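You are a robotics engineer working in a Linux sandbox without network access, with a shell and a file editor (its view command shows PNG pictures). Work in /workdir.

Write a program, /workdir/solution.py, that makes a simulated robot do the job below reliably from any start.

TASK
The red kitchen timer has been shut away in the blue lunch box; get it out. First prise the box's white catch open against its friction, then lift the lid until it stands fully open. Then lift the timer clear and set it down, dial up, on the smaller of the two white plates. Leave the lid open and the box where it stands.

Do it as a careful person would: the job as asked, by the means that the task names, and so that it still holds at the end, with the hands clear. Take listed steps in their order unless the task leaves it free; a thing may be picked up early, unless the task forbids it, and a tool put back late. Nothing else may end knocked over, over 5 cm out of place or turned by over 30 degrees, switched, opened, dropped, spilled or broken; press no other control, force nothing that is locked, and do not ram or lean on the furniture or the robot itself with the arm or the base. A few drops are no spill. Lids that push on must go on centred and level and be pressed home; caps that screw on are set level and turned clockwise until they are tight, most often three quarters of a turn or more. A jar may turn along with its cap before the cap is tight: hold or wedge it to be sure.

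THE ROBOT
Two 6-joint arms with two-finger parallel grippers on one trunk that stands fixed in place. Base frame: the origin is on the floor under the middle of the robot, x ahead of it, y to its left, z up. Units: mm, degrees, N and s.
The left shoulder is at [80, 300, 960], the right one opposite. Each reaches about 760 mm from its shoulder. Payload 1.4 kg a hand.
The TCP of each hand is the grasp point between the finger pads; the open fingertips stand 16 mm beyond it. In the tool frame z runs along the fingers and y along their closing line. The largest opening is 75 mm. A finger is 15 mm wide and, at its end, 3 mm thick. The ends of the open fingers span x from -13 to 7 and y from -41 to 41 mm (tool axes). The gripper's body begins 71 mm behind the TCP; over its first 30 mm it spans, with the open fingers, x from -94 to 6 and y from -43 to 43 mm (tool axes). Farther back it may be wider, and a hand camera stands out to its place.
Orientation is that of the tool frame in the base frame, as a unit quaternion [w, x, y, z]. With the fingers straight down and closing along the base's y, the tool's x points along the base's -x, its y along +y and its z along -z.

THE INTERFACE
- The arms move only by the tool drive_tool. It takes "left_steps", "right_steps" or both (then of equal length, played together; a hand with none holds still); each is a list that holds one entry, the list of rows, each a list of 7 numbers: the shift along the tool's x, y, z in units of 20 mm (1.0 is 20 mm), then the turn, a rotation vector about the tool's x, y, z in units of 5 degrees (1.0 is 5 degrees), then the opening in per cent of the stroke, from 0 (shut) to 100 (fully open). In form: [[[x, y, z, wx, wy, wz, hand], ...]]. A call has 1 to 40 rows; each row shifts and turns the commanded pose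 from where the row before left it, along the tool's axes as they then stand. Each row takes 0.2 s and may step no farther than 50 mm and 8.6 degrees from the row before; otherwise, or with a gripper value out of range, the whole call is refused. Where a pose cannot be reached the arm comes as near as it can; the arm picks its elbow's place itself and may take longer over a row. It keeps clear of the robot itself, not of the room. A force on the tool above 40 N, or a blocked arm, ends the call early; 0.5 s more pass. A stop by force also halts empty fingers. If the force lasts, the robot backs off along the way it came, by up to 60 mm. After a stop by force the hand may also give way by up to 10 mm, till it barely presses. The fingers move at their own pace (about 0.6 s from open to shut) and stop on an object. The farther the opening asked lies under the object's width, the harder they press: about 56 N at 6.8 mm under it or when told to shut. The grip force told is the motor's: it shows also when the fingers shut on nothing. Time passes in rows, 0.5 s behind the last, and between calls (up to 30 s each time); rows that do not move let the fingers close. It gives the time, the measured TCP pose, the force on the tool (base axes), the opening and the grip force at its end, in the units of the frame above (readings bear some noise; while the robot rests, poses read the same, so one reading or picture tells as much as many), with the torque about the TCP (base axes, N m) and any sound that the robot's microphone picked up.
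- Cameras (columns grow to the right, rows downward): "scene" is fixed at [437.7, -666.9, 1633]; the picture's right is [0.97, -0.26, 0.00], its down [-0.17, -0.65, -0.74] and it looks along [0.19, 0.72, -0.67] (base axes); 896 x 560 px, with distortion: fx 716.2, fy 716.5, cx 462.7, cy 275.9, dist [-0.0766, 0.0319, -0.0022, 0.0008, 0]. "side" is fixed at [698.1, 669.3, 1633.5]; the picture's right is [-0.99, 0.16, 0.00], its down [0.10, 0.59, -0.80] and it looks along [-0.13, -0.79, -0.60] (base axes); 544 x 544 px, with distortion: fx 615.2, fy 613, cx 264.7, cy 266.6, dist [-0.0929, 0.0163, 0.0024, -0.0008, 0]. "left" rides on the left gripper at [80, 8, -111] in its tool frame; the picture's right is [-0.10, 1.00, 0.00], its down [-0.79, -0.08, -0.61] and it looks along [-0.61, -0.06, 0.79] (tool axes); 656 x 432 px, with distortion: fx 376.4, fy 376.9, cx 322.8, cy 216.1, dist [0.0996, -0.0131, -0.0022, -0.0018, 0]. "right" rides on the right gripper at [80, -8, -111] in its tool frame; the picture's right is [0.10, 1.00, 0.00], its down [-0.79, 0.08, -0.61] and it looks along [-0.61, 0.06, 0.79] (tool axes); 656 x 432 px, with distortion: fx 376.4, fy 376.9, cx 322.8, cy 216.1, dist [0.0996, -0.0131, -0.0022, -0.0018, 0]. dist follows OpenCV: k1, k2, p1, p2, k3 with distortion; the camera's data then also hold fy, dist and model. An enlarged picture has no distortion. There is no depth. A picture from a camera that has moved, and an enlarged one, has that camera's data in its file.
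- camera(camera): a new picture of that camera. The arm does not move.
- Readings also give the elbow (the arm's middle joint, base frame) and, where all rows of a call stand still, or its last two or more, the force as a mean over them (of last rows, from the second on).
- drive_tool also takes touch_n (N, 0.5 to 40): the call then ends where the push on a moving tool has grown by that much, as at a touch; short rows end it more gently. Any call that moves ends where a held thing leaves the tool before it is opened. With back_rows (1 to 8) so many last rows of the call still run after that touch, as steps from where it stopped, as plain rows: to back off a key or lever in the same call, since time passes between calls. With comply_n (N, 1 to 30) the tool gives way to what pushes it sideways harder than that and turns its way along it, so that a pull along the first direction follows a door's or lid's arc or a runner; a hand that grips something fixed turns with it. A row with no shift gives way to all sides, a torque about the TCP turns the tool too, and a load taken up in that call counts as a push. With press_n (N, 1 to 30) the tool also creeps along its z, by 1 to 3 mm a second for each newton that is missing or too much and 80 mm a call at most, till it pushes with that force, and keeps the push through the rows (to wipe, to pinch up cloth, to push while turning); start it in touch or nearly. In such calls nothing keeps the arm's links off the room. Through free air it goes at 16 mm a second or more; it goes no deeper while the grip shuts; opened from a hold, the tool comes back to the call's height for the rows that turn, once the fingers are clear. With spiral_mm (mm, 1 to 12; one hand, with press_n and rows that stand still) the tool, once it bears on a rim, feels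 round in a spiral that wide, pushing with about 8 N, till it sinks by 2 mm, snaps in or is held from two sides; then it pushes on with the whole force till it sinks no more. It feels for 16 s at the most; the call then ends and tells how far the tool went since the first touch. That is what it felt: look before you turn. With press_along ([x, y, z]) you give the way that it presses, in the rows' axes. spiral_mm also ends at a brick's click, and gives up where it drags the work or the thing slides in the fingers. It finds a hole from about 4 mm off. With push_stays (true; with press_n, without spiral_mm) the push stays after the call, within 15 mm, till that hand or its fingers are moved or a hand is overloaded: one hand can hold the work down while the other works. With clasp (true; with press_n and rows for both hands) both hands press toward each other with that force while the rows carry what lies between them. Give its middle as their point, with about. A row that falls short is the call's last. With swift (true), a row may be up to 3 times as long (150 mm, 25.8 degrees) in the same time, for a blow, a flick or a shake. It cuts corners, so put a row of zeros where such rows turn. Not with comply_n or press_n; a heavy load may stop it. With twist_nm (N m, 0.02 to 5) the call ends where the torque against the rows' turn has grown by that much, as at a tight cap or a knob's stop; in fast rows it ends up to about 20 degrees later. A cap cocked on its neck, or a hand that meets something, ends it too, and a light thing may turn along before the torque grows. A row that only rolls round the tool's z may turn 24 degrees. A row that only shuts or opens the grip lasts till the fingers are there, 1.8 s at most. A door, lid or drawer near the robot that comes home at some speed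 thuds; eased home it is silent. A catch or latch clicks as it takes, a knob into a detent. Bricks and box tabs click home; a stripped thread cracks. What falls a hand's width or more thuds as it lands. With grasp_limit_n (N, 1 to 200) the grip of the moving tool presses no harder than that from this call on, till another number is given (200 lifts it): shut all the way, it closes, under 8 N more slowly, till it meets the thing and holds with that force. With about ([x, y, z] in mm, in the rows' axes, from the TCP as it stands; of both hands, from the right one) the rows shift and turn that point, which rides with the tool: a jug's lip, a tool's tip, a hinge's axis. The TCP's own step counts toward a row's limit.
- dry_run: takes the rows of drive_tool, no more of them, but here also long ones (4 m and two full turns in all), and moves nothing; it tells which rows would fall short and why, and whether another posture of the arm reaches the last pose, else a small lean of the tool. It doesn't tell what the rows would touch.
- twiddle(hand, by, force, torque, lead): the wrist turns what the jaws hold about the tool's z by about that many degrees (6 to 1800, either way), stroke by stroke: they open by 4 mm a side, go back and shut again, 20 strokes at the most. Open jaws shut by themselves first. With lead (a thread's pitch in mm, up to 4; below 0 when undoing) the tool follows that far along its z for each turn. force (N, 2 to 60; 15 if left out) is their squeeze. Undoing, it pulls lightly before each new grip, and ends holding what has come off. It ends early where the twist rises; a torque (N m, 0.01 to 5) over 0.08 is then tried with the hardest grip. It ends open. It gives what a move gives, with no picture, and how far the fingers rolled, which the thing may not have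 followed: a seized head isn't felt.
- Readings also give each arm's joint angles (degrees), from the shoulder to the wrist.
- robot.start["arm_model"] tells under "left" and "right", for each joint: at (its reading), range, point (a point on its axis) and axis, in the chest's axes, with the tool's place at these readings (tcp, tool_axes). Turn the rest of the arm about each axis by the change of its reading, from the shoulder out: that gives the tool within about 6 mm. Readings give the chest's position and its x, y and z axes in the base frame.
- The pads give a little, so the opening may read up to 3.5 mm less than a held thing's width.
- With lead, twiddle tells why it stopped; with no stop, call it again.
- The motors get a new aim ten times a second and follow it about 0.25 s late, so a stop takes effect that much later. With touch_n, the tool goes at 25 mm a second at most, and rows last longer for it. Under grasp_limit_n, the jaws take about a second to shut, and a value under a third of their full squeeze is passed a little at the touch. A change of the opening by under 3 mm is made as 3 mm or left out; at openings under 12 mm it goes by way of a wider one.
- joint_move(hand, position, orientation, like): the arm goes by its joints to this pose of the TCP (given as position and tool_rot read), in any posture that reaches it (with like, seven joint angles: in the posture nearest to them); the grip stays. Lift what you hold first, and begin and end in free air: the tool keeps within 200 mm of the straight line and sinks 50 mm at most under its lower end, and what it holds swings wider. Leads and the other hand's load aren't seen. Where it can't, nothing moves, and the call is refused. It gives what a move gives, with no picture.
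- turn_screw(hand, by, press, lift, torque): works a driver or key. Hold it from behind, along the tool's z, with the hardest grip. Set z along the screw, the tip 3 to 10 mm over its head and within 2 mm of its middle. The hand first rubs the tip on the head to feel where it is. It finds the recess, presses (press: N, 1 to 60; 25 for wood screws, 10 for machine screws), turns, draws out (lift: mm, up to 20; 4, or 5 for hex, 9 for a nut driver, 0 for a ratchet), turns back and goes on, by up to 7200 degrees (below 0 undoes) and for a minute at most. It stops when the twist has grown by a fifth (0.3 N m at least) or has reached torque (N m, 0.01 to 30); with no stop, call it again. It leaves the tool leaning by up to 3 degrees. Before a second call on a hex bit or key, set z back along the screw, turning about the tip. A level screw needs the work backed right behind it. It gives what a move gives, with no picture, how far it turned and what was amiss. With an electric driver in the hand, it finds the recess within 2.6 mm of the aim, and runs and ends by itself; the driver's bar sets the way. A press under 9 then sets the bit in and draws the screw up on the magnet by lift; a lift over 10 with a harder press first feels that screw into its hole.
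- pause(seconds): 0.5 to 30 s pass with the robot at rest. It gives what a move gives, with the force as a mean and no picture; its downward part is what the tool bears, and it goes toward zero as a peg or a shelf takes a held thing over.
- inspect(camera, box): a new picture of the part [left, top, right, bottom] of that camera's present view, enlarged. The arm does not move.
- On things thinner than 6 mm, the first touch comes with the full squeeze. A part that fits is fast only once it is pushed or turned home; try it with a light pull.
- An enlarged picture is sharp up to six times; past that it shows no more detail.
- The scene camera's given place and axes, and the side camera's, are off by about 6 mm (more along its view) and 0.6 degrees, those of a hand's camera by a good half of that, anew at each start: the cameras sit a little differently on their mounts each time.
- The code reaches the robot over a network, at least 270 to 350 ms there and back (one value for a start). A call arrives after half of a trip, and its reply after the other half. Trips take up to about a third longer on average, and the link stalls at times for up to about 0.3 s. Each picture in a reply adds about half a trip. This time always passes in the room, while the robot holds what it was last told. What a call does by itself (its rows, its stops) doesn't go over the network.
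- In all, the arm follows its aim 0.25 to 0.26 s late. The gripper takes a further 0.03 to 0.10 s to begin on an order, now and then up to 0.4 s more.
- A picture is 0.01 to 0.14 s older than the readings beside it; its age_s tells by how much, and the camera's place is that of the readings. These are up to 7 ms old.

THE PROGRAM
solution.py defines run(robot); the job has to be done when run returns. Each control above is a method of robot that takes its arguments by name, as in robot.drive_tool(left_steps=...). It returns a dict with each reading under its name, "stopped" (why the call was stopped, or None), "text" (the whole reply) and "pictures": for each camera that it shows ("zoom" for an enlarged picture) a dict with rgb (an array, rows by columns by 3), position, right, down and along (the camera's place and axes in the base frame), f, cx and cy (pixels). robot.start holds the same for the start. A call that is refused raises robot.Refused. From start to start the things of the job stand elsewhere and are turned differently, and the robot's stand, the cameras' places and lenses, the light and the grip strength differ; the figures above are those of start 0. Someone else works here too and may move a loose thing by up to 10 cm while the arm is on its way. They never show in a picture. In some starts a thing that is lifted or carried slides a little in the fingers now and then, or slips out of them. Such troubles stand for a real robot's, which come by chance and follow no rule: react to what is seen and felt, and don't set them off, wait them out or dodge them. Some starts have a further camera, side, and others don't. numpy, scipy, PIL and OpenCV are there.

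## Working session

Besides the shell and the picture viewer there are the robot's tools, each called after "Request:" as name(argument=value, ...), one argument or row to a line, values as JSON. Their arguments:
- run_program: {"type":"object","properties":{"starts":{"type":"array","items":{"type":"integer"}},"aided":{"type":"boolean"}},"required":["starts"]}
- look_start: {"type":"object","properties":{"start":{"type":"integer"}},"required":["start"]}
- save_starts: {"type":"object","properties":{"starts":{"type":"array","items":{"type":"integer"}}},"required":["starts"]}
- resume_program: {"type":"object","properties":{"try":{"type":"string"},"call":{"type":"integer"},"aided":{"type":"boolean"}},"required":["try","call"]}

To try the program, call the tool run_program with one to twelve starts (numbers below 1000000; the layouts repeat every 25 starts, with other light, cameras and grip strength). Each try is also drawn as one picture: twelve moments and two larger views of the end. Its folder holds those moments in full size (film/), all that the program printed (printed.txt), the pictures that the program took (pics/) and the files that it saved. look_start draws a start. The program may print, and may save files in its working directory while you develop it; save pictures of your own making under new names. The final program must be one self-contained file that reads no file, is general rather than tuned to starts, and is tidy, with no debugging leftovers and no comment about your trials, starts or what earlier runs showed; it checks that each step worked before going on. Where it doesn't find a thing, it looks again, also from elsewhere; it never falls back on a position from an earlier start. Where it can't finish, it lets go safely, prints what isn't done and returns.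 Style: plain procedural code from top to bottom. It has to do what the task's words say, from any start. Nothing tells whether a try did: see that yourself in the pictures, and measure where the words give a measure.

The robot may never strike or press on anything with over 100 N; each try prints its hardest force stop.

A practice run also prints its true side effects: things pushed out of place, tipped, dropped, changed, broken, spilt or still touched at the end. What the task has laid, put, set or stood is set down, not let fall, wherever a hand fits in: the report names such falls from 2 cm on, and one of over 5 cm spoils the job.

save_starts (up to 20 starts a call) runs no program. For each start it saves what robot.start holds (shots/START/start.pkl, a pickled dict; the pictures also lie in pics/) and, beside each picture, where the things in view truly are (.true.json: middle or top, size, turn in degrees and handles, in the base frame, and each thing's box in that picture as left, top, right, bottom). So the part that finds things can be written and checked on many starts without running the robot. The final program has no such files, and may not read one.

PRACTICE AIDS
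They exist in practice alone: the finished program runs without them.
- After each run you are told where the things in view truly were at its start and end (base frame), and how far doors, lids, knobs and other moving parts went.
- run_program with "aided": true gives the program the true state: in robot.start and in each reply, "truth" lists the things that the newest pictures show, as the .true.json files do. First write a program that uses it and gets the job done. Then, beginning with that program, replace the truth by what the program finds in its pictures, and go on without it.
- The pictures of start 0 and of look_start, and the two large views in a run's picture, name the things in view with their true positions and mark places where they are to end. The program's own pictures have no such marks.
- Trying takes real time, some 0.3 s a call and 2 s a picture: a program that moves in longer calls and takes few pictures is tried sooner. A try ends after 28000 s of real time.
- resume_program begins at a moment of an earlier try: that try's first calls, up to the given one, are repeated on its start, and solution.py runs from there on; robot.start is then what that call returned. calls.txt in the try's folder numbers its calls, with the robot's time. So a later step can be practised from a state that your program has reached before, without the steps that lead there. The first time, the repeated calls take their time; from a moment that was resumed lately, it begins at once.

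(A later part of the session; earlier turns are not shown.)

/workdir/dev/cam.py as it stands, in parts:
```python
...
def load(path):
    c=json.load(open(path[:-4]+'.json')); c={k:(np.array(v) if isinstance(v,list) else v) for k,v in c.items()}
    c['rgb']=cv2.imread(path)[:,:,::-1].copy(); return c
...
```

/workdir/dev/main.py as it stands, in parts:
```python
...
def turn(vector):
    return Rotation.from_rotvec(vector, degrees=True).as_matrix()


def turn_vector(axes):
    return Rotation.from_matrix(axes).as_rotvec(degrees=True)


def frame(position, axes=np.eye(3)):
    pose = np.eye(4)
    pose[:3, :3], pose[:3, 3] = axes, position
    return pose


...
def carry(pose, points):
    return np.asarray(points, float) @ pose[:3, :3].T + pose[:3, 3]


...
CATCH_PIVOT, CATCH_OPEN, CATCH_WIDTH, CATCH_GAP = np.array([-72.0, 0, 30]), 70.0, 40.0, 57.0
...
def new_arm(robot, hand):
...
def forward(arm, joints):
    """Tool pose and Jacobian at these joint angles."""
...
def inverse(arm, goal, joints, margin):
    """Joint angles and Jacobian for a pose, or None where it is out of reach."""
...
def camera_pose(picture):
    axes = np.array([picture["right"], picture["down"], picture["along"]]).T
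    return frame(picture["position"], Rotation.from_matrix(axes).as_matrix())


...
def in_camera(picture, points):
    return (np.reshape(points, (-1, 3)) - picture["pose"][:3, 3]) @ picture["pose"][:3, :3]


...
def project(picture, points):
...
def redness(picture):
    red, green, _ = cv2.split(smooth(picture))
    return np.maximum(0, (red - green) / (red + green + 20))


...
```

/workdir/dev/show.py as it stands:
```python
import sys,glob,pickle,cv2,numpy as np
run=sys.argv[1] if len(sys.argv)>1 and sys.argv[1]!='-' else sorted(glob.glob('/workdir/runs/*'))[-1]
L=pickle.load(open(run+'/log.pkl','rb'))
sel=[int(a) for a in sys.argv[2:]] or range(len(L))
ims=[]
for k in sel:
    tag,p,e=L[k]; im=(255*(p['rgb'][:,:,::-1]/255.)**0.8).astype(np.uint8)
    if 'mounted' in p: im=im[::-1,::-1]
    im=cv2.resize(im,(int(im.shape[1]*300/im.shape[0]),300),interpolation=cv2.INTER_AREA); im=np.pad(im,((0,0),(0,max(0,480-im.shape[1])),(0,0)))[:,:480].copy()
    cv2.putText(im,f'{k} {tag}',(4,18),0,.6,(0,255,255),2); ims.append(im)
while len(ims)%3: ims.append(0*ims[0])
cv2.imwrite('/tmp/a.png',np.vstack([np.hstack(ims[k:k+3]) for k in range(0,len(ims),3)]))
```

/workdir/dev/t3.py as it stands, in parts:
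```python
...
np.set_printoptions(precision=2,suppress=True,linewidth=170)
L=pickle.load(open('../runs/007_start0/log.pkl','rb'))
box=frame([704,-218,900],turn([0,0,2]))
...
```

```bash
cd /workdir; for s in 7 3; do echo == $s; cat runs/010_start$s/dbg.txt | tr -s ' ' | cut -c1-190; done; cd dev; python3 show.py /workdir/runs/010_start7 $(seq 8 22)
```

```text
== 7
 1 survey lunch box (array([ 683.2, -122.2, 900. ]), np.float64(0.2))
calibrate right True [ 3.1 -1.7 1.7] [62 65]
 5 see_shut_box ok [-14.1 0.8 -3.7 -1.7 1.5 0.4 -2.7] [71 68] -3 c=0 l=-0 box=[670, -120, 921, -90] pl=[701, 172, 910, 88]
 shift [11.8 -3. 1.9] skew [-1.3 -1.5 1.1]
edge 613.9232583137555
 11 see_shut_box ok [ 0.3 -1.1 -0.1 -0.1 0.8 0.3 8.1] [58 71] 8 c=0 l=-0 box=[670, -120, 921, -90] tim=[670, -120, 921, -90] pl=[701, 172, 910, 88]
 shift [11.1 -3.1 1.5] skew [-1.4 -2.3 1.2]
 15 grip 0 -> 39.6 [ 594.4 -124.4 948.5] p41 y0 F [-0.9, 1.4, 0.5]
 17 grip 57.0 -> 56.5 [ 587. -123.3 931.3] p79 y1 F [0.8, 0.1, 0.2]
 21 see_shut_box ok [ 1.6 -2. -1.5 0.9 0.9 -0. -8.1] [40 99] 39 c=38 l=-0 box=[670, -120, 921, -90] tim=[670, -120, 921, -89] pl=[701, 172, 910, 88]
 shift [10.3 -2.2 2.3] skew [-0.7 -3.2 0.6]
 24 grip 0 -> 39.2 [ 593.8 -126. 947.4] p41 y1 F [3.0, 1.4, 3.5]
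 26 grip 57.0 -> 57.2 [ 589.8 -124.1 933.9] p73 y1 F [1.7, -0.3, 1.7]
 30 see_shut_box ok [ 0.9 -1.5 0.3 -1. -1.3 0.9 -0.9] [ 42 100] 69 c=70 l=-0 box=[672, -121, 921, -89] tim=[671, -121, 921, -89] pl=[701, 172, 910, 88]
 shift [11.5 -3.1 3.1] skew [-1.4 -1.8 1.2]
 40 see_open_box ok [10.2 3.7 -1.4 0.3 -3. 0.7 5.4] [52 56 0] 110 c=70 l=105 box=[681, -120, 921, -88] tim=[681, -120, 921, -88] pl=[701, 172, 910, 88]
 42 see_timer ok [-7.2 -3.6 2. ] [100] [ 691. -125. 906.] 
 44 survey small plate [704.7 173.1 900. ]
plan right 58 [659.9 38.3 900. ] off 142
 47 see_timer ok [-6. -0.6 -3.9] [89] [ 685. -125.6 902.1] 
 50 see_timer ok [-0.5 0. 0.3] [89] [ 684.6 -125.6 902.4] 
 53 grip 0 -> 61.2 [ 684.9 -125.7 941.6] p58 y16 F [0.9, 0.3, 2.3]
 63 grip 75.0 -> 74.9 [665. 40.9 939.5] p61 y29 F [0.1, 0.2, 0.2]
 67 see_timer ok [12.5 6.7 1.5] [94] [672.4 45.1 901.5] 
 69 survey small plate [704.7 173.1 900. ]
plan left 52 [704.7 173.1 906. ] off 0
calibrate left True [-3.1 2. 0.2] [65 61]
 74 see_plate ok [-2.9 -5.8 7.2 -1.4 -1.1 0. ] [88] [702.1 166.8 907.2] c=70 l=105 box=[681, -120, 921, -88] tim=[659, 48, 917, -74] pl=[701, 172, 910, 88]
 shift [ 5.1 3. -4.5] skew [-0.9 1.4 0.7]
 76 see_timer ok [-8.4 2. -3.6] [93] [664. 47. 897.9] 
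 80 see_timer ok [137.5 -60.8 -22.5] [66] [801.5 -13.7 875.4] 
 !! call 83 None time: 122.0 | left_position: [752.4, 2.8, 979.2] | left_tool_rot: [0.625, 0.153, 0.753, -0.137] | left_contact_force: [-4.7, 2.3, 8.7] | left_moment: [0.49, 1.02, 0.03] | le
 84 see_timer FAIL [137.5 -60.8 -22.5] [66] 
 85 grip 75.0 -> 74.9 [757.5 5.4 979.3] p79 y-23 F [-2.0, 0.9, 7.8]
 93 see_timer ok [6.7 0.5 2.6] [93] [670.7 47.5 900.5] 
 94 survey small plate [715.2 175.1 900. ]
plan left 52 [715.2 175.1 906. ] off 0
 98 see_timer FAIL [120.9 -57.4 -26.8] [47] 
 99 grip 75.0 -> 74.9 [627.4 66.1 977.8] p52 y-22 F [-4.1, 1.6, -2.5]
102 see_timer ok [ 0.7 -0.9 -1.7] [93] [671.5 46.7 898.7] 
104 survey small plate [703.6 175.6 900. ]
plan left 49 [703.6 175.6 906. ] off 0
107 see_timer FAIL [130.4 -62.6 -32.9] [49] 
108 grip 75.0 -> 74.9 [627.5 65.5 974.3] p49 y-23 F [-4.0, 2.1, -3.3]
116 see_timer ok [-2. -1.5 1.5] [94] [669.4 45.1 900.3] 
118 survey small plate [703.6 175.6 900. ]
plan left 49 [703.6 175.6 906. ] off 0
124 see_timer FAIL [-19.7 11.4 -6.6] [46] 
125 grip 75.0 -> 74.9 [627. 62.6 977.8] p49 y-23 F [3.0, -1.1, 0.5]
133 see_timer ok [ 0.5 -0.1 -0.8] [91] [669.9 45. 899.5] 
135 survey small plate [703.6 175.6 900. ]
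plan left 49 [703.6 175.6 906. ] off 0
142 see_timer FAIL [162. -66.1 -41.4] [49] 
143 grip 75.0 -> 74.9 [626.8 62.4 974.4] p49 y-23 F [-4.5, 1.6, -1.9]
151 see_timer ok [0.6 3.2 0.8] [91] [670.6 48.2 900.4] 
calls 153 time 201.6
== 3
 1 survey lunch box (array([ 663.3, -169.8, 900. ]), np.float64(-0.2))
calibrate right True [-2.2 -3.5 4.7] [60 71]
 5 see_shut_box ok [ 8.5 6.2 16.2 0.6 -2.9 1.4 0.2] [73 69] 0 c=0 l=-0 box=[670, -170, 921, -90] pl=[665, 80, 910, -90]
 shift [ -5.1 -3.5 -11.8] skew [1.1 2.9 0.9]
edge 522.0211966347932
 7 see_shut_box ok [-1.9 0.1 3.3 0.2 -1.6 -0.7 4. ] [72 71] 4 c=0 l=-0 box=[670, -170, 921, -90] tim=[670, -170, 921, -90] pl=[665, 80, 910, -90]
 shift [ -3.8 -3.4 -14.1] skew [1.3 4.5 0.8]
 13 grip 0 -> 39.5 [ 573.6 -169.2 946.2] p41 y-1 F [-1.2, -0.3, -0.3]
 15 grip 57.0 -> 56.3 [ 566.3 -168.9 931.1] p80 y-1 F [0.0, -1.4, 1.7]
 19 see_shut_box ok [10.5 -1.3 -1.4 0.1 -0.2 -0.3 -4.8] [75 97] 38 c=40 l=-0 box=[680, -169, 921, -90] tim=[680, -169, 921, -90] pl=[665, 80, 910, -90]
 shift [ -3.5 -3.3 -12.5] skew [1.4 4.7 0.8]
 24 grip 0 -> 39.5 [ 582.1 -170.1 944.1] p41 y-1 F [-3.6, -0.6, -0.5]
 26 grip 57.0 -> 56.7 [ 576.4 -170.8 928.2] p75 y-1 F [0.1, -0.8, 2.0]
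 30 see_shut_box ok [ 8.3 -0.7 0.2 0. 0.1 0.6 -2.8] [72 99] 67 c=70 l=-0 box=[688, -168, 921, -89] tim=[689, -168, 921, -89] pl=[665, 80, 910, -90]
 shift [ -3.7 -3.2 -12.8] skew [1.4 4.6 0.7]
 38 see_open_box ok [28.6 3.7 -2.9 -0.1 1.3 1.3 -3.7] [30 32 42] 101 c=70 l=105 box=[706, -168, 921, -88] tim=[706, -168, 921, -87] pl=[665, 80, 910, -90]
 41 see_timer ok [-1.9 -5.1 -0.7] [80] [ 706.9 -173.5 903.3] 
 42 survey small plate [659.4 78.6 900. ]
plan right 58 [654.3 75.4 906. ] off 6
 45 see_timer ok [-18. -4.2 4.4] [78] [ 688.9 -177.7 907.7] 
 48 see_timer ok [ 0.6 -0.3 1.4] [70] [ 689.5 -178. 909.1] 
 52 grip 0 -> 60.9 [ 689.7 -176.9 946.3] p58 y11 F [-1.3, -1.1, 2.0]
 55 grip 75.0 -> 74.5 [ 695.7 -176. 1021.8] p60 y11 F [-2.1, -0.8, -1.9]
 58 see_timer ok [-18.6 -19. 2.4] [76] [ 688.2 -192.5 905.7] 
 59 survey small plate [659.3 78.6 900. ]
plan right 58 [654.3 75.3 906. ] off 6
 63 see_timer ok [-12.1 -3.4 3.2] [70] [ 676.1 -195.9 908.9] 
 65 see_timer ok [0.4 0.2 0.2] [65] [ 676.5 -195.6 909.1] 
 68 grip 0 -> 60.9 [ 676.8 -196.6 948. ] p58 y10 F [-5.9, -0.6, -0.8]
 79 grip 75.0 -> 74.9 [660.7 80. 957.5] p64 y32 F [7.4, 4.8, 1.5]
 82 see_timer ok [20.9 5.8 17.8] [84] [675.1 81.1 923.8] 
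 83 survey small plate [659.4 78.6 900. ]
calls 85 time 127.8
```

View /tmp/a.png

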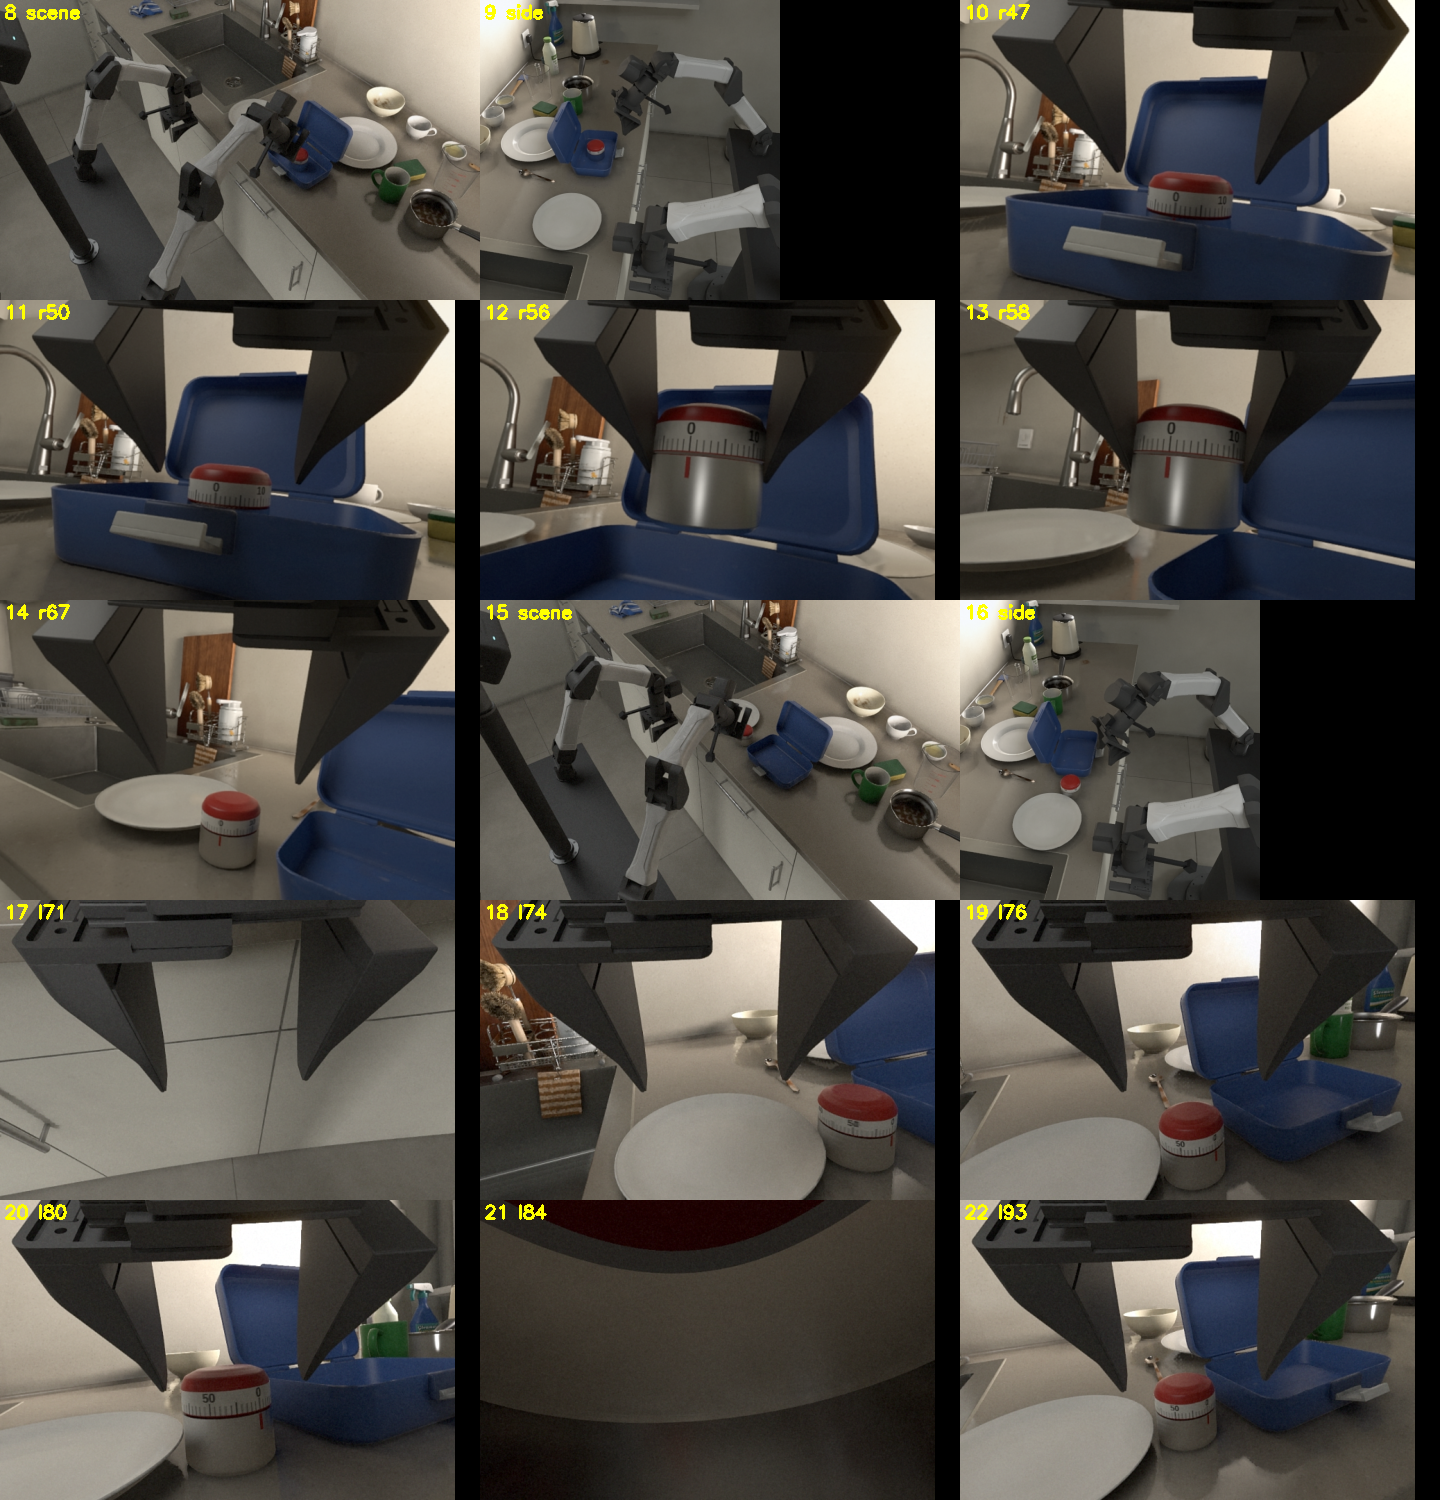

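```bash
cd /workdir; for s in 0 1 3 4 5 7; do echo == $s; grep -E "see_shut|see_open" runs/010_start$s/dbg.txt | sed -E 's/.*\] \[([ 0-9]+)\] (-?[0-9]+) (c=[-0-9]+).*box=(\[[^]]*\]).*/[\1] \2 \3 \4/' | tr '\n' ' '; echo; grep -E "shift|calibr|edge" runs/010_start$s/dbg.txt | head -4 | tr -s ' '| tr '\n' ' '; echo; grep -E " p(7[3-9]|8[01]) " runs/010_start$s/moves.txt | tr -s ' ' | cut -d'b' -f1 | sed -n '1p;3p'; done; grep -A3 -E "^ 5[2-4]" runs/010_start3/moves.txt | tr -s ' '; cd dev
cat > t5.py <<'E'
from main import *
import pickle,glob,sys
ims=[]
for run in sorted(glob.glob('../runs/010*')):
    L=pickle.load(open(run+'/log.pkl','rb')); n=0
    for tag,p,e in L:
        for name,a,r in e.get('fits',[]):
            if name=='see_timer' and (n<2 or tag in('l80','r82')):
                n+=1
                c=project(p,carry(a[0],[0,0,50]))[0].astype(int); h=int(60*p['f']/in_camera(p,carry(a[0],[0,0,50]))[0,2])
                M=np.array([[h/80,0,c[0]-h],[0,h/80,c[1]-h]])
                cr=lambda im: cv2.warpAffine(im,M,(160,160),flags=cv2.WARP_INVERSE_MAP|cv2.INTER_LINEAR)[::-1,::-1]
                im=cr(p['rgb'][:,:,::-1].copy()).copy(); red=cv2.applyColorMap(np.clip(cr(redness(p))*255/0.8,0,255).astype(np.uint8),cv2.COLORMAP_JET)
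                cv2.putText(im,run[-1]+' '+tag,(2,14),0,.5,(0,255,255),1); ims.append(np.vstack([im,red]))
while len(ims)%7: ims.append(0*ims[0])
cv2.imwrite('/tmp/a.png',np.vstack([np.hstack(ims[k:k+7]) for k in range(0,len(ims),7)]))
E
python3 t5.py
```

```text
== 0
[81 90] -1 c=0 [670, -220, 921, -90] [73 73] 4 c=0 [670, -220, 921, -90] [ 75 100] 38 c=39 [672, -220, 921, -90] [75 99] 68 c=70 [673, -220, 921, -89] [45 58 31] 108 c=70 [683, -220, 921, -89] 
calibrate right True [ 4.5 -0.2 -3.9] [65 65]  shift [ 1. 0.5 -4.9] skew [ 1.2 0.8 -3.3] edge 527.6504516934295  shift [ 2.1 0.6 -5.2] skew [ 1.4 2. -3.4] 
 13 r goal [ 573.3 -219. 933.2] p80 y-0 miss [-1.7 0.4 1.2 0. -0.2 0.1] 
 22 r goal [ 577.8 -220.4 933.1] p75 y0 miss [-1.6 0.9 1.3 0. 0.2 0.4] 
== 1
[83 73] -1 c=0 [620, -170, 921, -90] [72 74] 2 c=0 [620, -170, 921, -90] [ 73 100] 36 c=38 [617, -171, 921, -90] [75 98] 68 c=70 [614, -172, 921, -89] [57 52  0] 111 c=70 [622, -173, 921, -89] 
calibrate right True [-3.8 2.8 2.1] [68 65]  shift [-9.1 -7.7 1. ] skew [-1.2 -2.7 0.4] edge 468.22313746549514  shift [-7.8 -7.7 4.8] skew [-1.2 -1.4 0.4] 
 12 r goal [ 514.5 -179.4 938.5] p80 y0 miss [ 0.9 -0.7 -5.5 -0.5 1.1 0.5] 
 22 r goal [ 513. -181.6 931.7] p76 y0 miss [-0.1 0.5 -3.4 0. 0.9 0.8] 
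== 3
[73 69] 0 c=0 [670, -170, 921, -90] [72 71] 4 c=0 [670, -170, 921, -90] [75 97] 38 c=40 [680, -169, 921, -90] [72 99] 67 c=70 [688, -168, 921, -89] [30 32 42] 101 c=70 [706, -168, 921, -88] 
calibrate right True [-2.2 -3.5 4.7] [60 71]  shift [ -5.1 -3.5 -11.8] skew [1.1 2.9 0.9] edge 522.0211966347932  shift [ -3.8 -3.4 -14.1] skew [1.3 4.5 0.8] 
 14 r goal [ 567.1 -169.1 932.2] p80 y-1 miss [-0.8 0.4 3.3 1. -0.7 -0.3] 
 25 r goal [ 577.4 -170. 931.3] p75 y-1 miss [ 0.3 0.3 4.6 1. -0.4 0. ] 
== 4
[86 71] -1 c=0 [620, -170, 921, -90] [74 72] 3 c=0 [620, -170, 921, -90] [73 96] 38 c=38 [615, -172, 921, -90] [ 74 100] 68 c=70 [611, -173, 921, -89] [60 57 12] 109 c=70 [620, -173, 921, -90] 
calibrate right True [ 4.7 2.9 -0.9] [62 66]  shift [5.5 3.2 1.9] skew [ 0.8 -3.3 4.2] edge 556.8714358163675  shift [6.9 3.4 5.1] skew [ 0.9 -1.8 4.1] 
 11 r goal [ 531.1 -171.9 934.7] p80 y-0 miss [-1.7 0.3 -3.8 -0.7 1. 0.7] 
 19 r goal [ 527.9 -174.1 933.4] p75 y0 miss [ 0.2 0.1 -2.9 -0.4 0.8 0.5] 
== 5
[82 66] 0 c=0 [670, -120, 921, -90] [73 71] 2 c=0 [670, -120, 921, -90] [73 99] 36 c=38 [673, -120, 921, -89] [ 73 100] 68 c=70 [674, -119, 921, -90] [57 45  2] 110 c=70 [686, -119, 921, -88] 
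calibrate right True [-1. 0.2 0.4] [64 66]  shift [-1. 5.7 -5. ] skew [0.1 0.2 4.6] edge 525.1808702573492  shift [ 0.5 5.7 -4.4] skew [0. 1.8 4.6] 
 13 r goal [ 572.3 -113.9 935.4] p80 y-0 miss [-0.6 0.6 0.2 0.7 0.4 0. ] 
 23 r goal [ 576.5 -113.8 932.1] p77 y0 miss [-0.9 1.6 0.8 0.2 0.4 -0.3] 
== 7
[71 68] -3 c=0 [670, -120, 921, -90] [58 71] 8 c=0 [670, -120, 921, -90] [40 99] 39 c=38 [670, -120, 921, -90] [ 42 100] 69 c=70 [672, -121, 921, -89] [52 56  0] 110 c=70 [681, -120, 921, -88] 
calibrate right True [ 3.1 -1.7 1.7] [62 65]  shift [11.8 -3. 1.9] skew [-1.3 -1.5 1.1] edge 613.9232583137555  shift [11.1 -3.1 1.5] skew [-1.4 -2.3 1.2] 
 16 r goal [ 586.5 -124.4 933.9] p80 y0 miss [ 0.1 1.2 -3.1 -0.3 0.8 0.7] 
 25 r goal [ 587.3 -126.1 934.6] p74 y1 miss [ 1.7 2.4 -1.7 0.3 0.5 0.8] 
 53 r goal [ 689.5 -178. 1009.1] p58 y11 miss [ -6.2 -1.5 -20.9 -0.8 3.4 -0.2] bias [-0.1 0. -1.2 -1.1 0.1 -0. ] q [10.9 43.9 57.2 19.8 88.8 -0.7] F [-7.0, -1.4, -4.1] w 60.9
 54 r goal [ 689.5 -178. 1009.1] p58 y11 miss [ 3.4 0.7 1.9 -0. -0.9 -0.1] bias [-0.2 -0.2 -1. -0.4 -0.1 0. ] q [10.9 43.6 55.7 17.2 88.6 -0.8] F [-5.7, -0.6, -3.1] w 52.1
 56 r goal [ 640.2 -186.7 1053.8] p60 y11 miss [ 0.5 -0.5 -10. -0.7 1.2 -0.3] bias [-0.2 -0. -0.4 0.2 -0.1 0.2] q [11.1 29. 72.1 15.2 89.2 -1. ] F [7.2, 0.1, 2.5] w 74.5
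 57 r goal [ 598.9 -194.6 1038.3] p38 y11 miss [-1.8 1.5 3.1 0.3 -0.4 -0. ] bias [-0.3 0.8 -1.3 0.7 -0.1 -0. ] q [11.1 38.9 42.9 55.1 88.5 -0.5] F [-11.9, -3.4, -6.2] w 74.5
 60 r goal [ 636.4 -201.4 975.6] p58 y10 miss [ 2.5 -1. -3. -0.2 0.7 -0.2] bias [-0.2 -0. -0.2 -0.2 -0.2 -0. ] q [ 9.4 30.2 85.1 2.7 88.4 -0.8] F [7.3, 1.9, 2.1] w 74.5
```

View /tmp/a.png

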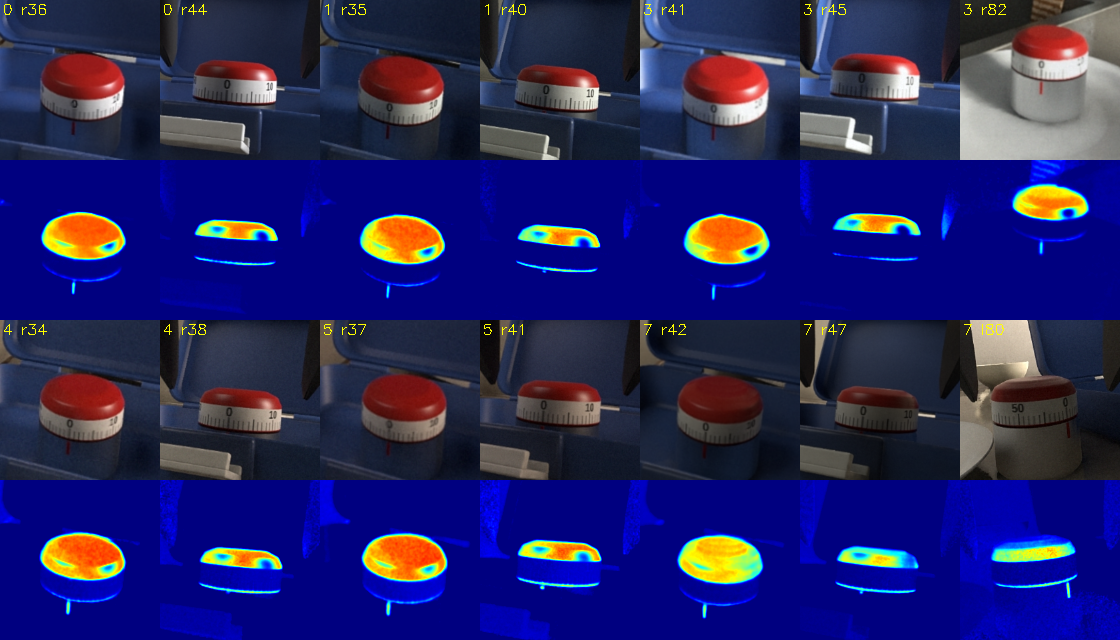

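```bash
cd /workdir; cp solution.py /tmp/sol_keep.py; cat > solution.py <<'E'
import cv2, numpy as np
def run(robot):
    print(robot.start['text'][:900])
    ims=[]
    for k in range(2):
        r=robot.camera(camera='right'); print(r['time'],r['right_gripper_width'],r['right_gripper_force'],r['right_position'],[t for t in r['truth'] if 'timer' in t['name']])
        ims.append(r['pictures']['right']['rgb'][::-1,::-1,::-1])
        robot.pause(seconds=1)
    cv2.imwrite('o.png',np.hstack(ims))
E
```

```text
(no output)
```

Request:
resume_program(
  try="010_start3",
  call=53,
  aided=true,
)

```text
start 3: the program crashed; ended at 78 s after 1 calls; force stops 0; side effects: timer is still touched; timer/top is still touched; picture: runs/011_start3/film.png
truly, at the start (base frame, mm): lunch box catch middle [594.0, -170.0, 944.0], turned to 0.0 degrees (shut 0.0, open 70.0); lunch box lid middle [667.0, -170.0, 967.0], turned to -0.0 degrees (shut 0.0, open 105.0); crumby side plate middle [665.0, 80.0, 910.0], turned -90.0 degrees; lunch box middle [670.0, -170.0, 921.0], turned -90.0 degrees; cutlery unit drawer middle [798.0, -130.0, 777.0], slid to 0.0 (shut 0.0, open 565.0)
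truly, at the end (base frame, mm): lunch box catch middle [620.0, -171.0, 931.0], turned to 70.0 degrees (shut 0.0, open 70.0); lunch box lid middle [818.0, -164.0, 1010.0], turned to 105.0 degrees (shut 0.0, open 105.0); kitchen timer middle [699.0, -177.0, 962.0], turned -87.0 degrees; crumby side plate middle [665.0, 80.0, 910.0], turned -90.0 degrees; dial middle [701.0, -177.0, 992.0], turned to 1.0 degrees (shut 0.0, open 355.0); lunch box middle [706.0, -168.0, 921.0], turned -88.0 degrees; cutlery unit drawer middle [798.0, -130.0, 777.0], slid to 0.0 (shut 0.0, open 565.0); used teaspoon middle [860.0, -40.0, 907.0], turned -10.0 degrees; greasy dinner plate middle [925.0, -220.0, 912.0], turned -90.0 degrees; used mug middle [835.0, -425.0, 947.0], turned 110.0 degrees; sponge middle [965.0, -415.0, 916.0]
truly, parts that move: lunch box catch turns from 0 (shut) to 70 (open) degrees: 0 at the start, 0 to 70 on the way, 70 at the end; lunch box lid turns from 0 (shut) to 105 (open) degrees: -0 at the start, -0 to 105 on the way, 105 at the end; cutlery unit drawer slides from 0 (shut) to 565 (open) mm: 0 at the start, 0 to 0 on the way, 0 at the end; dial turns from 0 (shut) to 355 (open) degrees: 1 at the start, 1 to 1 on the way, 1 at the end
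time: 77.2
left_position: [397.8, 297.2, 886.5]
left_tool_rot: [0.002, 0.005, 1.0, -0.003]
left_contact_force: [-0.4, -0.1, 0.5]
left_moment: [-0.01, -0.05, -0.03]
left_gripper_width: 74.9
left_gripper_force: 0.0
left_joint angles: [0.3, 26.7, 0.0, 93.0, 60.2, 89.7, -0.2]
left_elbow: [198.1, 298.9, 1195.9]
right_position: [686.8, -176.2, 1000.9]
right_tool_rot: [0.49, -0.093, 0.865, 0.053]
right_contact_force: [-6.0, -2.0, -2.7]
right_moment: [0.06, -0.05, 0.01]
right_gripper_width: 60.9
right_gripper_force: 55.8
right_joint angles: [10.9, 43.9, 0.0, 57.2, 19.8, 88.8, -0.7]
right_elbow: [258.8, -262.0, 1150.0]
right joints allow a turn about the tool's z of: [120.0, -110.0]
chest position: [0.1, -0.1, 960.0]
chest axes: [[1.0, 0.0, 0.0], [0.0, 1.0, 0.0], [0.0, 0.0, 1.0]]
Traceback (most recent call last):
  File "solution.py", line 6, in run
    r=robot.camera(camera='right'); print(r['time'],r['right_gripper_width'],r['right_gripper_force'],r['right_position'],[t for t in r['truth'] if 'timer' in t['name']])
                                          ~^^^^^^^^
KeyError: 'time'
```

Request:
resume_program(
  try="010_start3",
  call=54,
  aided=true,
)

```text
start 3: the program crashed; ended at 79 s after 1 calls; force stops 0; side effects: kitchen timer was let fall 4 cm into its place; picture: runs/012_start3/film.png
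truly, at the start (base frame, mm): lunch box catch middle [594.0, -170.0, 944.0], turned to 0.0 degrees (shut 0.0, open 70.0); lunch box lid middle [667.0, -170.0, 967.0], turned to -0.0 degrees (shut 0.0, open 105.0); crumby side plate middle [665.0, 80.0, 910.0], turned -90.0 degrees; lunch box middle [670.0, -170.0, 921.0], turned -90.0 degrees; cutlery unit drawer middle [798.0, -130.0, 777.0], slid to 0.0 (shut 0.0, open 565.0)
truly, at the end (base frame, mm): lunch box catch middle [620.0, -171.0, 931.0], turned to 70.0 degrees (shut 0.0, open 70.0); lunch box lid middle [818.0, -164.0, 1010.0], turned to 105.0 degrees (shut 0.0, open 105.0); kitchen timer middle [695.0, -187.0, 921.0], turned -86.0 degrees; crumby side plate middle [665.0, 80.0, 910.0], turned -90.0 degrees; dial middle [695.0, -187.0, 952.0], turned to 0.9 degrees (shut 0.0, open 355.0); lunch box middle [706.0, -168.0, 921.0], turned -88.0 degrees; used teaspoon middle [860.0, -40.0, 907.0], turned -10.0 degrees; greasy dinner plate middle [925.0, -220.0, 912.0], turned -90.0 degrees; cutlery unit drawer middle [798.0, -130.0, 777.0], slid to 0.0 (shut 0.0, open 565.0); used mug middle [835.0, -425.0, 947.0], turned 110.0 degrees; sponge middle [965.0, -415.0, 916.0]
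truly, parts that move: lunch box catch turns from 0 (shut) to 70 (open) degrees: 0 at the start, 0 to 70 on the way, 70 at the end; lunch box lid turns from 0 (shut) to 105 (open) degrees: -0 at the start, -0 to 105 on the way, 105 at the end; cutlery unit drawer slides from 0 (shut) to 565 (open) mm: 0 at the start, 0 to 0 on the way, 0 at the end; dial turns from 0 (shut) to 355 (open) degrees: 1 at the start, 0.9 to 1 on the way, 0.9 at the end
time: 78.2
left_position: [397.8, 297.1, 886.5]
left_tool_rot: [0.002, 0.005, 1.0, -0.003]
left_contact_force: [-0.7, -0.1, 0.4]
left_moment: [-0.01, -0.04, -0.03]
left_gripper_width: 74.9
left_gripper_force: 0.0
left_joint angles: [0.3, 26.7, 0.0, 93.0, 60.2, 89.7, -0.2]
left_elbow: [198.1, 298.9, 1195.9]
right_position: [696.8, -174.0, 1023.6]
right_tool_rot: [0.523, -0.093, 0.845, 0.056]
right_contact_force: [-5.0, -1.7, -2.5]
right_moment: [0.02, 0.07, -0.03]
right_gripper_width: 52.1
right_gripper_force: 0.0
right_joint angles: [10.9, 43.6, 0.0, 55.7, 17.2, 88.6, -0.8]
right_elbow: [258.8, -262.0, 1151.0]
right joints allow a turn about the tool's z of: [120.0, -110.0]
chest position: [0.1, -0.1, 960.0]
chest axes: [[1.0, 0.0, 0.0], [0.0, 1.0, 0.0], [0.0, 0.0, 1.0]]
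Traceback (most recent call last):
  File "solution.py", line 6, in run
    r=robot.camera(camera='right'); print(r['time'],r['right_gripper_width'],r['right_gripper_force'],r['right_position'],[t for t in r['truth'] if 'timer' in t['name']])
                                          ~^^^^^^^^
KeyError: 'time'
```

```bash
cd /workdir/dev; cp /tmp/sol_keep.py ../solution.py; cat > t6.py <<'E'
from main import *
import pickle,glob,sys,types,re
np.set_printoptions(precision=1,suppress=True,linewidth=170)
for run in sorted(glob.glob('../runs/'+(sys.argv[1] if len(sys.argv)>1 else '010')+'*')):
    n=int(run.split('start')[1]); s=pickle.load(open(f'../shots/{n%25}/start.pkl','rb')); arm=new_arm(types.SimpleNamespace(start=s),'right')
    L=pickle.load(open(run+'/log.pkl','rb'))
    hand=[(t,p,e) for t,p,e in L if t[0]=='r']; nominal=hand[0][1]['mounted']
    obs=[]
    for tag,p,e in hand:
        for name,a,r in e.get('fits',[])[-1:]:
            if r is None: continue
            read=camera_pose(p)@np.linalg.inv(nominal); q=inverse(arm,read,arm['at'],0.0)[0]
            T=e['truth']; toolb=e['tcp']
            if name=='see_shut_box':
                tb=frame(T['lunch box']['centre'][:2]+[900],turn([0,0,T['lunch box']['yaw']+90]))
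                local=np.linalg.inv(toolb)@r[0]
                obs.append((tag,q,carry(local,CATCH_PIVOT),carry(tb,CATCH_PIVOT),local[:3,:3],tb[:3,:3],read))
            if name=='see_timer' and np.linalg.norm(r-a[0][:3,3])<50:
                c=T['kitchen timer']['centre']
                obs.append((tag+'t',q,carry(np.linalg.inv(toolb),r+[0,0,55]),np.array(c)+[0,0,38],None,None,read))
    def res(v,show=False):
        out=[]
        for tag,q,loc,pos,Rl,Rt,read in obs:
            P=forward(arm,q+v[:6])[0]@frame(v[6:9])
            m=carry(P,loc)-pos; rot=turn_vector(P[:3,:3]@Rl@Rt.T) if Rl is not None else np.zeros(3)
            if show: print('  ',tag,'q',q,'raw',carry(read,loc)-pos,'res',m,rot if Rl is not None else '')
            out+=list(m/1.5)+list(rot/0.7)
        return np.r_[out,v[:6]/3,v[6:9]/1.5]
    v=least_squares(res,np.zeros(9)).x; print(run[-10:],v); res(v,True)
E
python3 t6.py | tr -s ' '
```

```text
010_start0 [ 1. 2.2 -3.2 2.6 1.8 -2.4 -0.3 -1.4 2.6]
 r5 q [11.2 29. 61.5 61.2 94.9 9.3] raw [0. 3.4 5.9] res [ 0.6 1.5 -0.5] [-0.4 0.4 0.2]
 r7 q [10.2 23.7 89.1 25.2 95.7 10.9] raw [-1.8 -0.7 5.5] res [ 3. -0.1 -0.4] [ 0. -0.7 -0.2]
 r18 q [10.2 20.8 93.3 21.6 95.7 10.7] raw [-0.9 -0.8 5.4] res [ 4.3 -0.3 -0.5] [-0. -1. -0.1]
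 r27 q [10.2 20.6 94.1 21. 95.7 10.8] raw [-0.9 -0.7 6. ] res [ 4.5 -0.1 0.1] [-0. -0.7 -0.4]
 r36t q [ 6.6 29.3 59.1 51.2 88.3 3. ] raw [-2.9 -1.3 10. ] res [-1.5 -1.8 0.6] 
 r44t q [ 6.5 26.5 90.6 2.7 88.3 3.2] raw [-12.7 -2. 8.5] res [-5.4 -0.2 0.1] 
 r46t q [ 6.3 24.7 92.8 2.7 87.9 2.9] raw [-12.4 -4.4 8.3] res [-4.9 -2.7 0.1] 
 r65t q [29.8 48. 30.3 55.1 88.2 2.9] raw [-3.2 2. 12. ] res [-4. 1.7 -1. ] 
010_start1 [ 0.2 -0.1 -0.7 -0.4 -0.3 0.5 1.4 -1.3 0.2]
 r5 q [18.4 17. 78.5 57.9 98. 15.9] raw [-4.5 -3.3 -4.7] res [-1.2 0.8 1.1] [-0.4 1.7 0.2]
 r7 q [ 19.2 18.7 95. 28.9 102.9 14.9] raw [-2.1 -1.5 -5.1] res [0.9 2.3 0.4] [-0.2 0.4 0.1]
 r17 q [ 19.8 17. 98.6 25.4 103.5 14.4] raw [-1. -3.7 -6.2] res [ 2.1 0.1 -0.8] [-0.1 0.2 -0.2]
 r26 q [ 20.1 15.6 100.5 25.2 104.1 14.7] raw [-1.5 -4.1 -5.1] res [ 1.6 -0.3 0.3] [-0.2 0.5 -0.5]
 r35t q [13.7 19.5 74. 50. 92.2 0.9] raw [-5.1 -6. -7.3] res [-1.8 -2.2 -0.4] 
 r40t q [ 13.3 18.1 102.9 2.2 92.3 0.1] raw [-5.7 -4.1 -8.8] res [-2.6 -0.7 -2. ] 
 r58t q [33.8 49.6 26.7 61.3 91.6 0.3] raw [ 1.7 -2.7 -5.2] res [2.3 1.8 2.3] 
010_start3 [ 0.4 4.4 -6.2 6.1 0.7 1.4 -1.5 -3.8 5. ]
 r5 q [17.2 30.5 59.1 63.4 97.7 15.6] raw [ 1.7 6.4 16.1] res [-2.5 1.4 -1.2] [-0.6 1. 0.1]
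 r7 q [ 17.8 24.9 86.6 25.2 101.4 12.4] raw [-3.7 4.7 17.3] res [2.5 4.3 1.9] [-0.3 -0.6 -0.4]
 r19 q [ 18.4 21.8 90.8 22.1 102.7 12.5] raw [-2.1 3. 17.3] res [4.6 2.4 1.4] [-0.4 -1. -0.7]
 r30 q [ 18.1 23.6 88.9 22.2 102.8 12.6] raw [-2.1 2.6 17.6] res [4.5 2. 1.1] [-0.3 -0.8 -1. ]
 r41t q [11.4 41.8 37.7 57.6 88.5 -0.5] raw [ 9.2 2.3 19.4] res [ 3.5 -0.4 -7.5] 
 r45t q [10.9 34.2 79.6 3.8 88.4 -0.9] raw [-14. -5.7 19.4] res [-3.6 -3.8 -2.3] 
 r48t q [10.7 29.6 85.1 2.6 88.2 -0.8] raw [-12.9 -5.5 22.2] res [-1.7 -3.7 0.4] 
 r58t q [11. 38.7 43.3 54.9 88.5 -0.5] raw [ 2.6 0.8 22.4] res [-2. -1.5 -2.5] 
 r63t q [ 9.5 29.1 86.9 1.4 88.2 -0.8] raw [-15.2 -5. 20.8] res [-3.5 -3.3 0.1] 
 r65t q [ 9.5 26.3 89.9 1.1 88.7 -0.8] raw [-15.2 -3.1 21.6] res [-3.4 -1.6 0.9] 
 r82t q [32. 48.1 29.9 53.2 88.2 -0.6] raw [-1.2 7.8 38.1] res [-4.7 3.8 6.7] 
010_start4 [ 1.1 -3.2 2.4 -2.2 1.9 4.3 1.3 -1.1 9.6]
 r5 q [18.9 21.1 72.6 59.4 98.4 16.9] raw [-4.8 -0.4 -5.5] res [1.1 1.9 2.5] [ 0.3 -0.2 0.5]
 r7 q [ 18.8 18.9 94.5 29.2 101.1 10.9] raw [-1.2 -4. -6.1] res [ 2.2 -0.6 2.5] [ 0.4 -1.4 0.2]
 r15 q [ 19. 16.5 99.3 24.9 101.6 10.6] raw [-0.6 -3.8 -6.8] res [ 2.8 -0.6 1.8] [ 0.5 -1.2 0.5]
 r23 q [ 18.5 15.3 100.6 25.4 100.6 10.1] raw [ 0. -3.5 -6.5] res [ 3.3 -0.5 1.8] [ 0.4 -1.2 -0.1]
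 r34t q [12.6 20.5 72.4 50.8 89.2 -4. ] raw [-6.2 -2. -5.5] res [-0.7 0.1 5.6] 
 r38t q [ 12.3 17.8 102. 4.5 89. -4. ] raw [-11.3 -8.9 -7.6] res [-8.7 -3.1 5.1] 
 r41t q [ 11.8 16.1 104.9 2.9 88.8 -4.2] raw [-12.2 -8.4 -8.2] res [-9.4 -3.1 4.7] 
 r56t q [37.7 52.1 22.1 67. 89.1 -3.7] raw [ -7.2 -5.8 -39.8] res [ -0.1 3.2 -20.9] 
010_start5 [-0.4 1.3 -1.8 1.9 -0.3 4.7 -0.9 -1.5 1.1]
 r5 q [ 24.2 40.7 42. 71.5 101. 21.2] raw [0.2 6.3 5.7] res [-1.6 2.1 -0.2] [-0.3 1.1 0.2]
 r8 q [ 24. 31.6 76. 33. 105.7 13.3] raw [-0.5 2.4 5.4] res [1.1 0.8 0.3] [-0.3 -0.4 -0.2]
 r18 q [ 24.3 29. 81. 28.4 106.9 13.5] raw [-0.3 2.5 4.7] res [ 1.7 0.8 -0.4] [-0.3 -0.8 -0.8]
 r28 q [ 24. 28.7 81.9 27.5 105.9 12.8] raw [-0.2 1.8 4.7] res [ 2. 0. -0.3] [-0.3 -0.4 0.1]
 r37t q [16.7 38.9 43.7 57.5 89.7 -4.8] raw [-0. 1.3 7.7] res [-1.3 -2.4 0.1] 
 r41t q [16.3 32.8 80.5 7. 89.8 -4.6] raw [-6.1 -2.5 6.7] res [-3.4 -3.5 0.3] 
 r61t q [39.4 52.6 22. 60. 90. -4.6] raw [-0.4 7.3 9.1] res [-0.4 2.6 -0.1] 
010_start7 [ 0.5 -0.3 -0.7 -0.2 0. 1.4 3.1 -3.6 2.5]
 r5 q [ 22.4 44.4 36.2 73.2 100. 19.7] raw [-0.8 -1.7 -4.1] res [-0. 1.9 0.3] [-0.6 0.3 -0.1]
 r11 q [ 23.4 33.6 74.1 34.7 106. 17. ] raw [ 1.6 -1.9 -3.6] res [3.2 1.7 1.2] [-0.6 1.2 -0.1]
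 r21 q [ 23.6 33.6 73.3 36.2 106. 17. ] raw [ 2.5 -3.4 -5.4] res [ 4.1 0.2 -0.5] [ 0.4 2. -0.1]
 r30 q [ 22.7 33.2 73.7 36.4 104.6 17.2] raw [ 1.5 -2.7 -5.5] res [ 3.1 0.9 -0.6] [-0.7 0.8 -0. ]
 r42t q [16.8 46.9 29.3 67.6 92.3 0.2] raw [-3.1 -5.6 -4.1] res [-1.4 -2.5 1.9] 
 r47t q [16.9 33.6 78.7 11.6 92.5 -0.7] raw [-7.8 -3.8 -7.2] res [-4.8 0.1 -0.8] 
 r50t q [17. 32.9 80.6 10.7 92.8 -0.6] raw [-8.1 -4.4 -7.1] res [-5. -0.6 -0.6] 
 r67t q [30.9 50.4 26.2 63. 92.6 -0.1] raw [ 1.3 -3.7 -6.4] res [2.3 0.1 0.5] 
```

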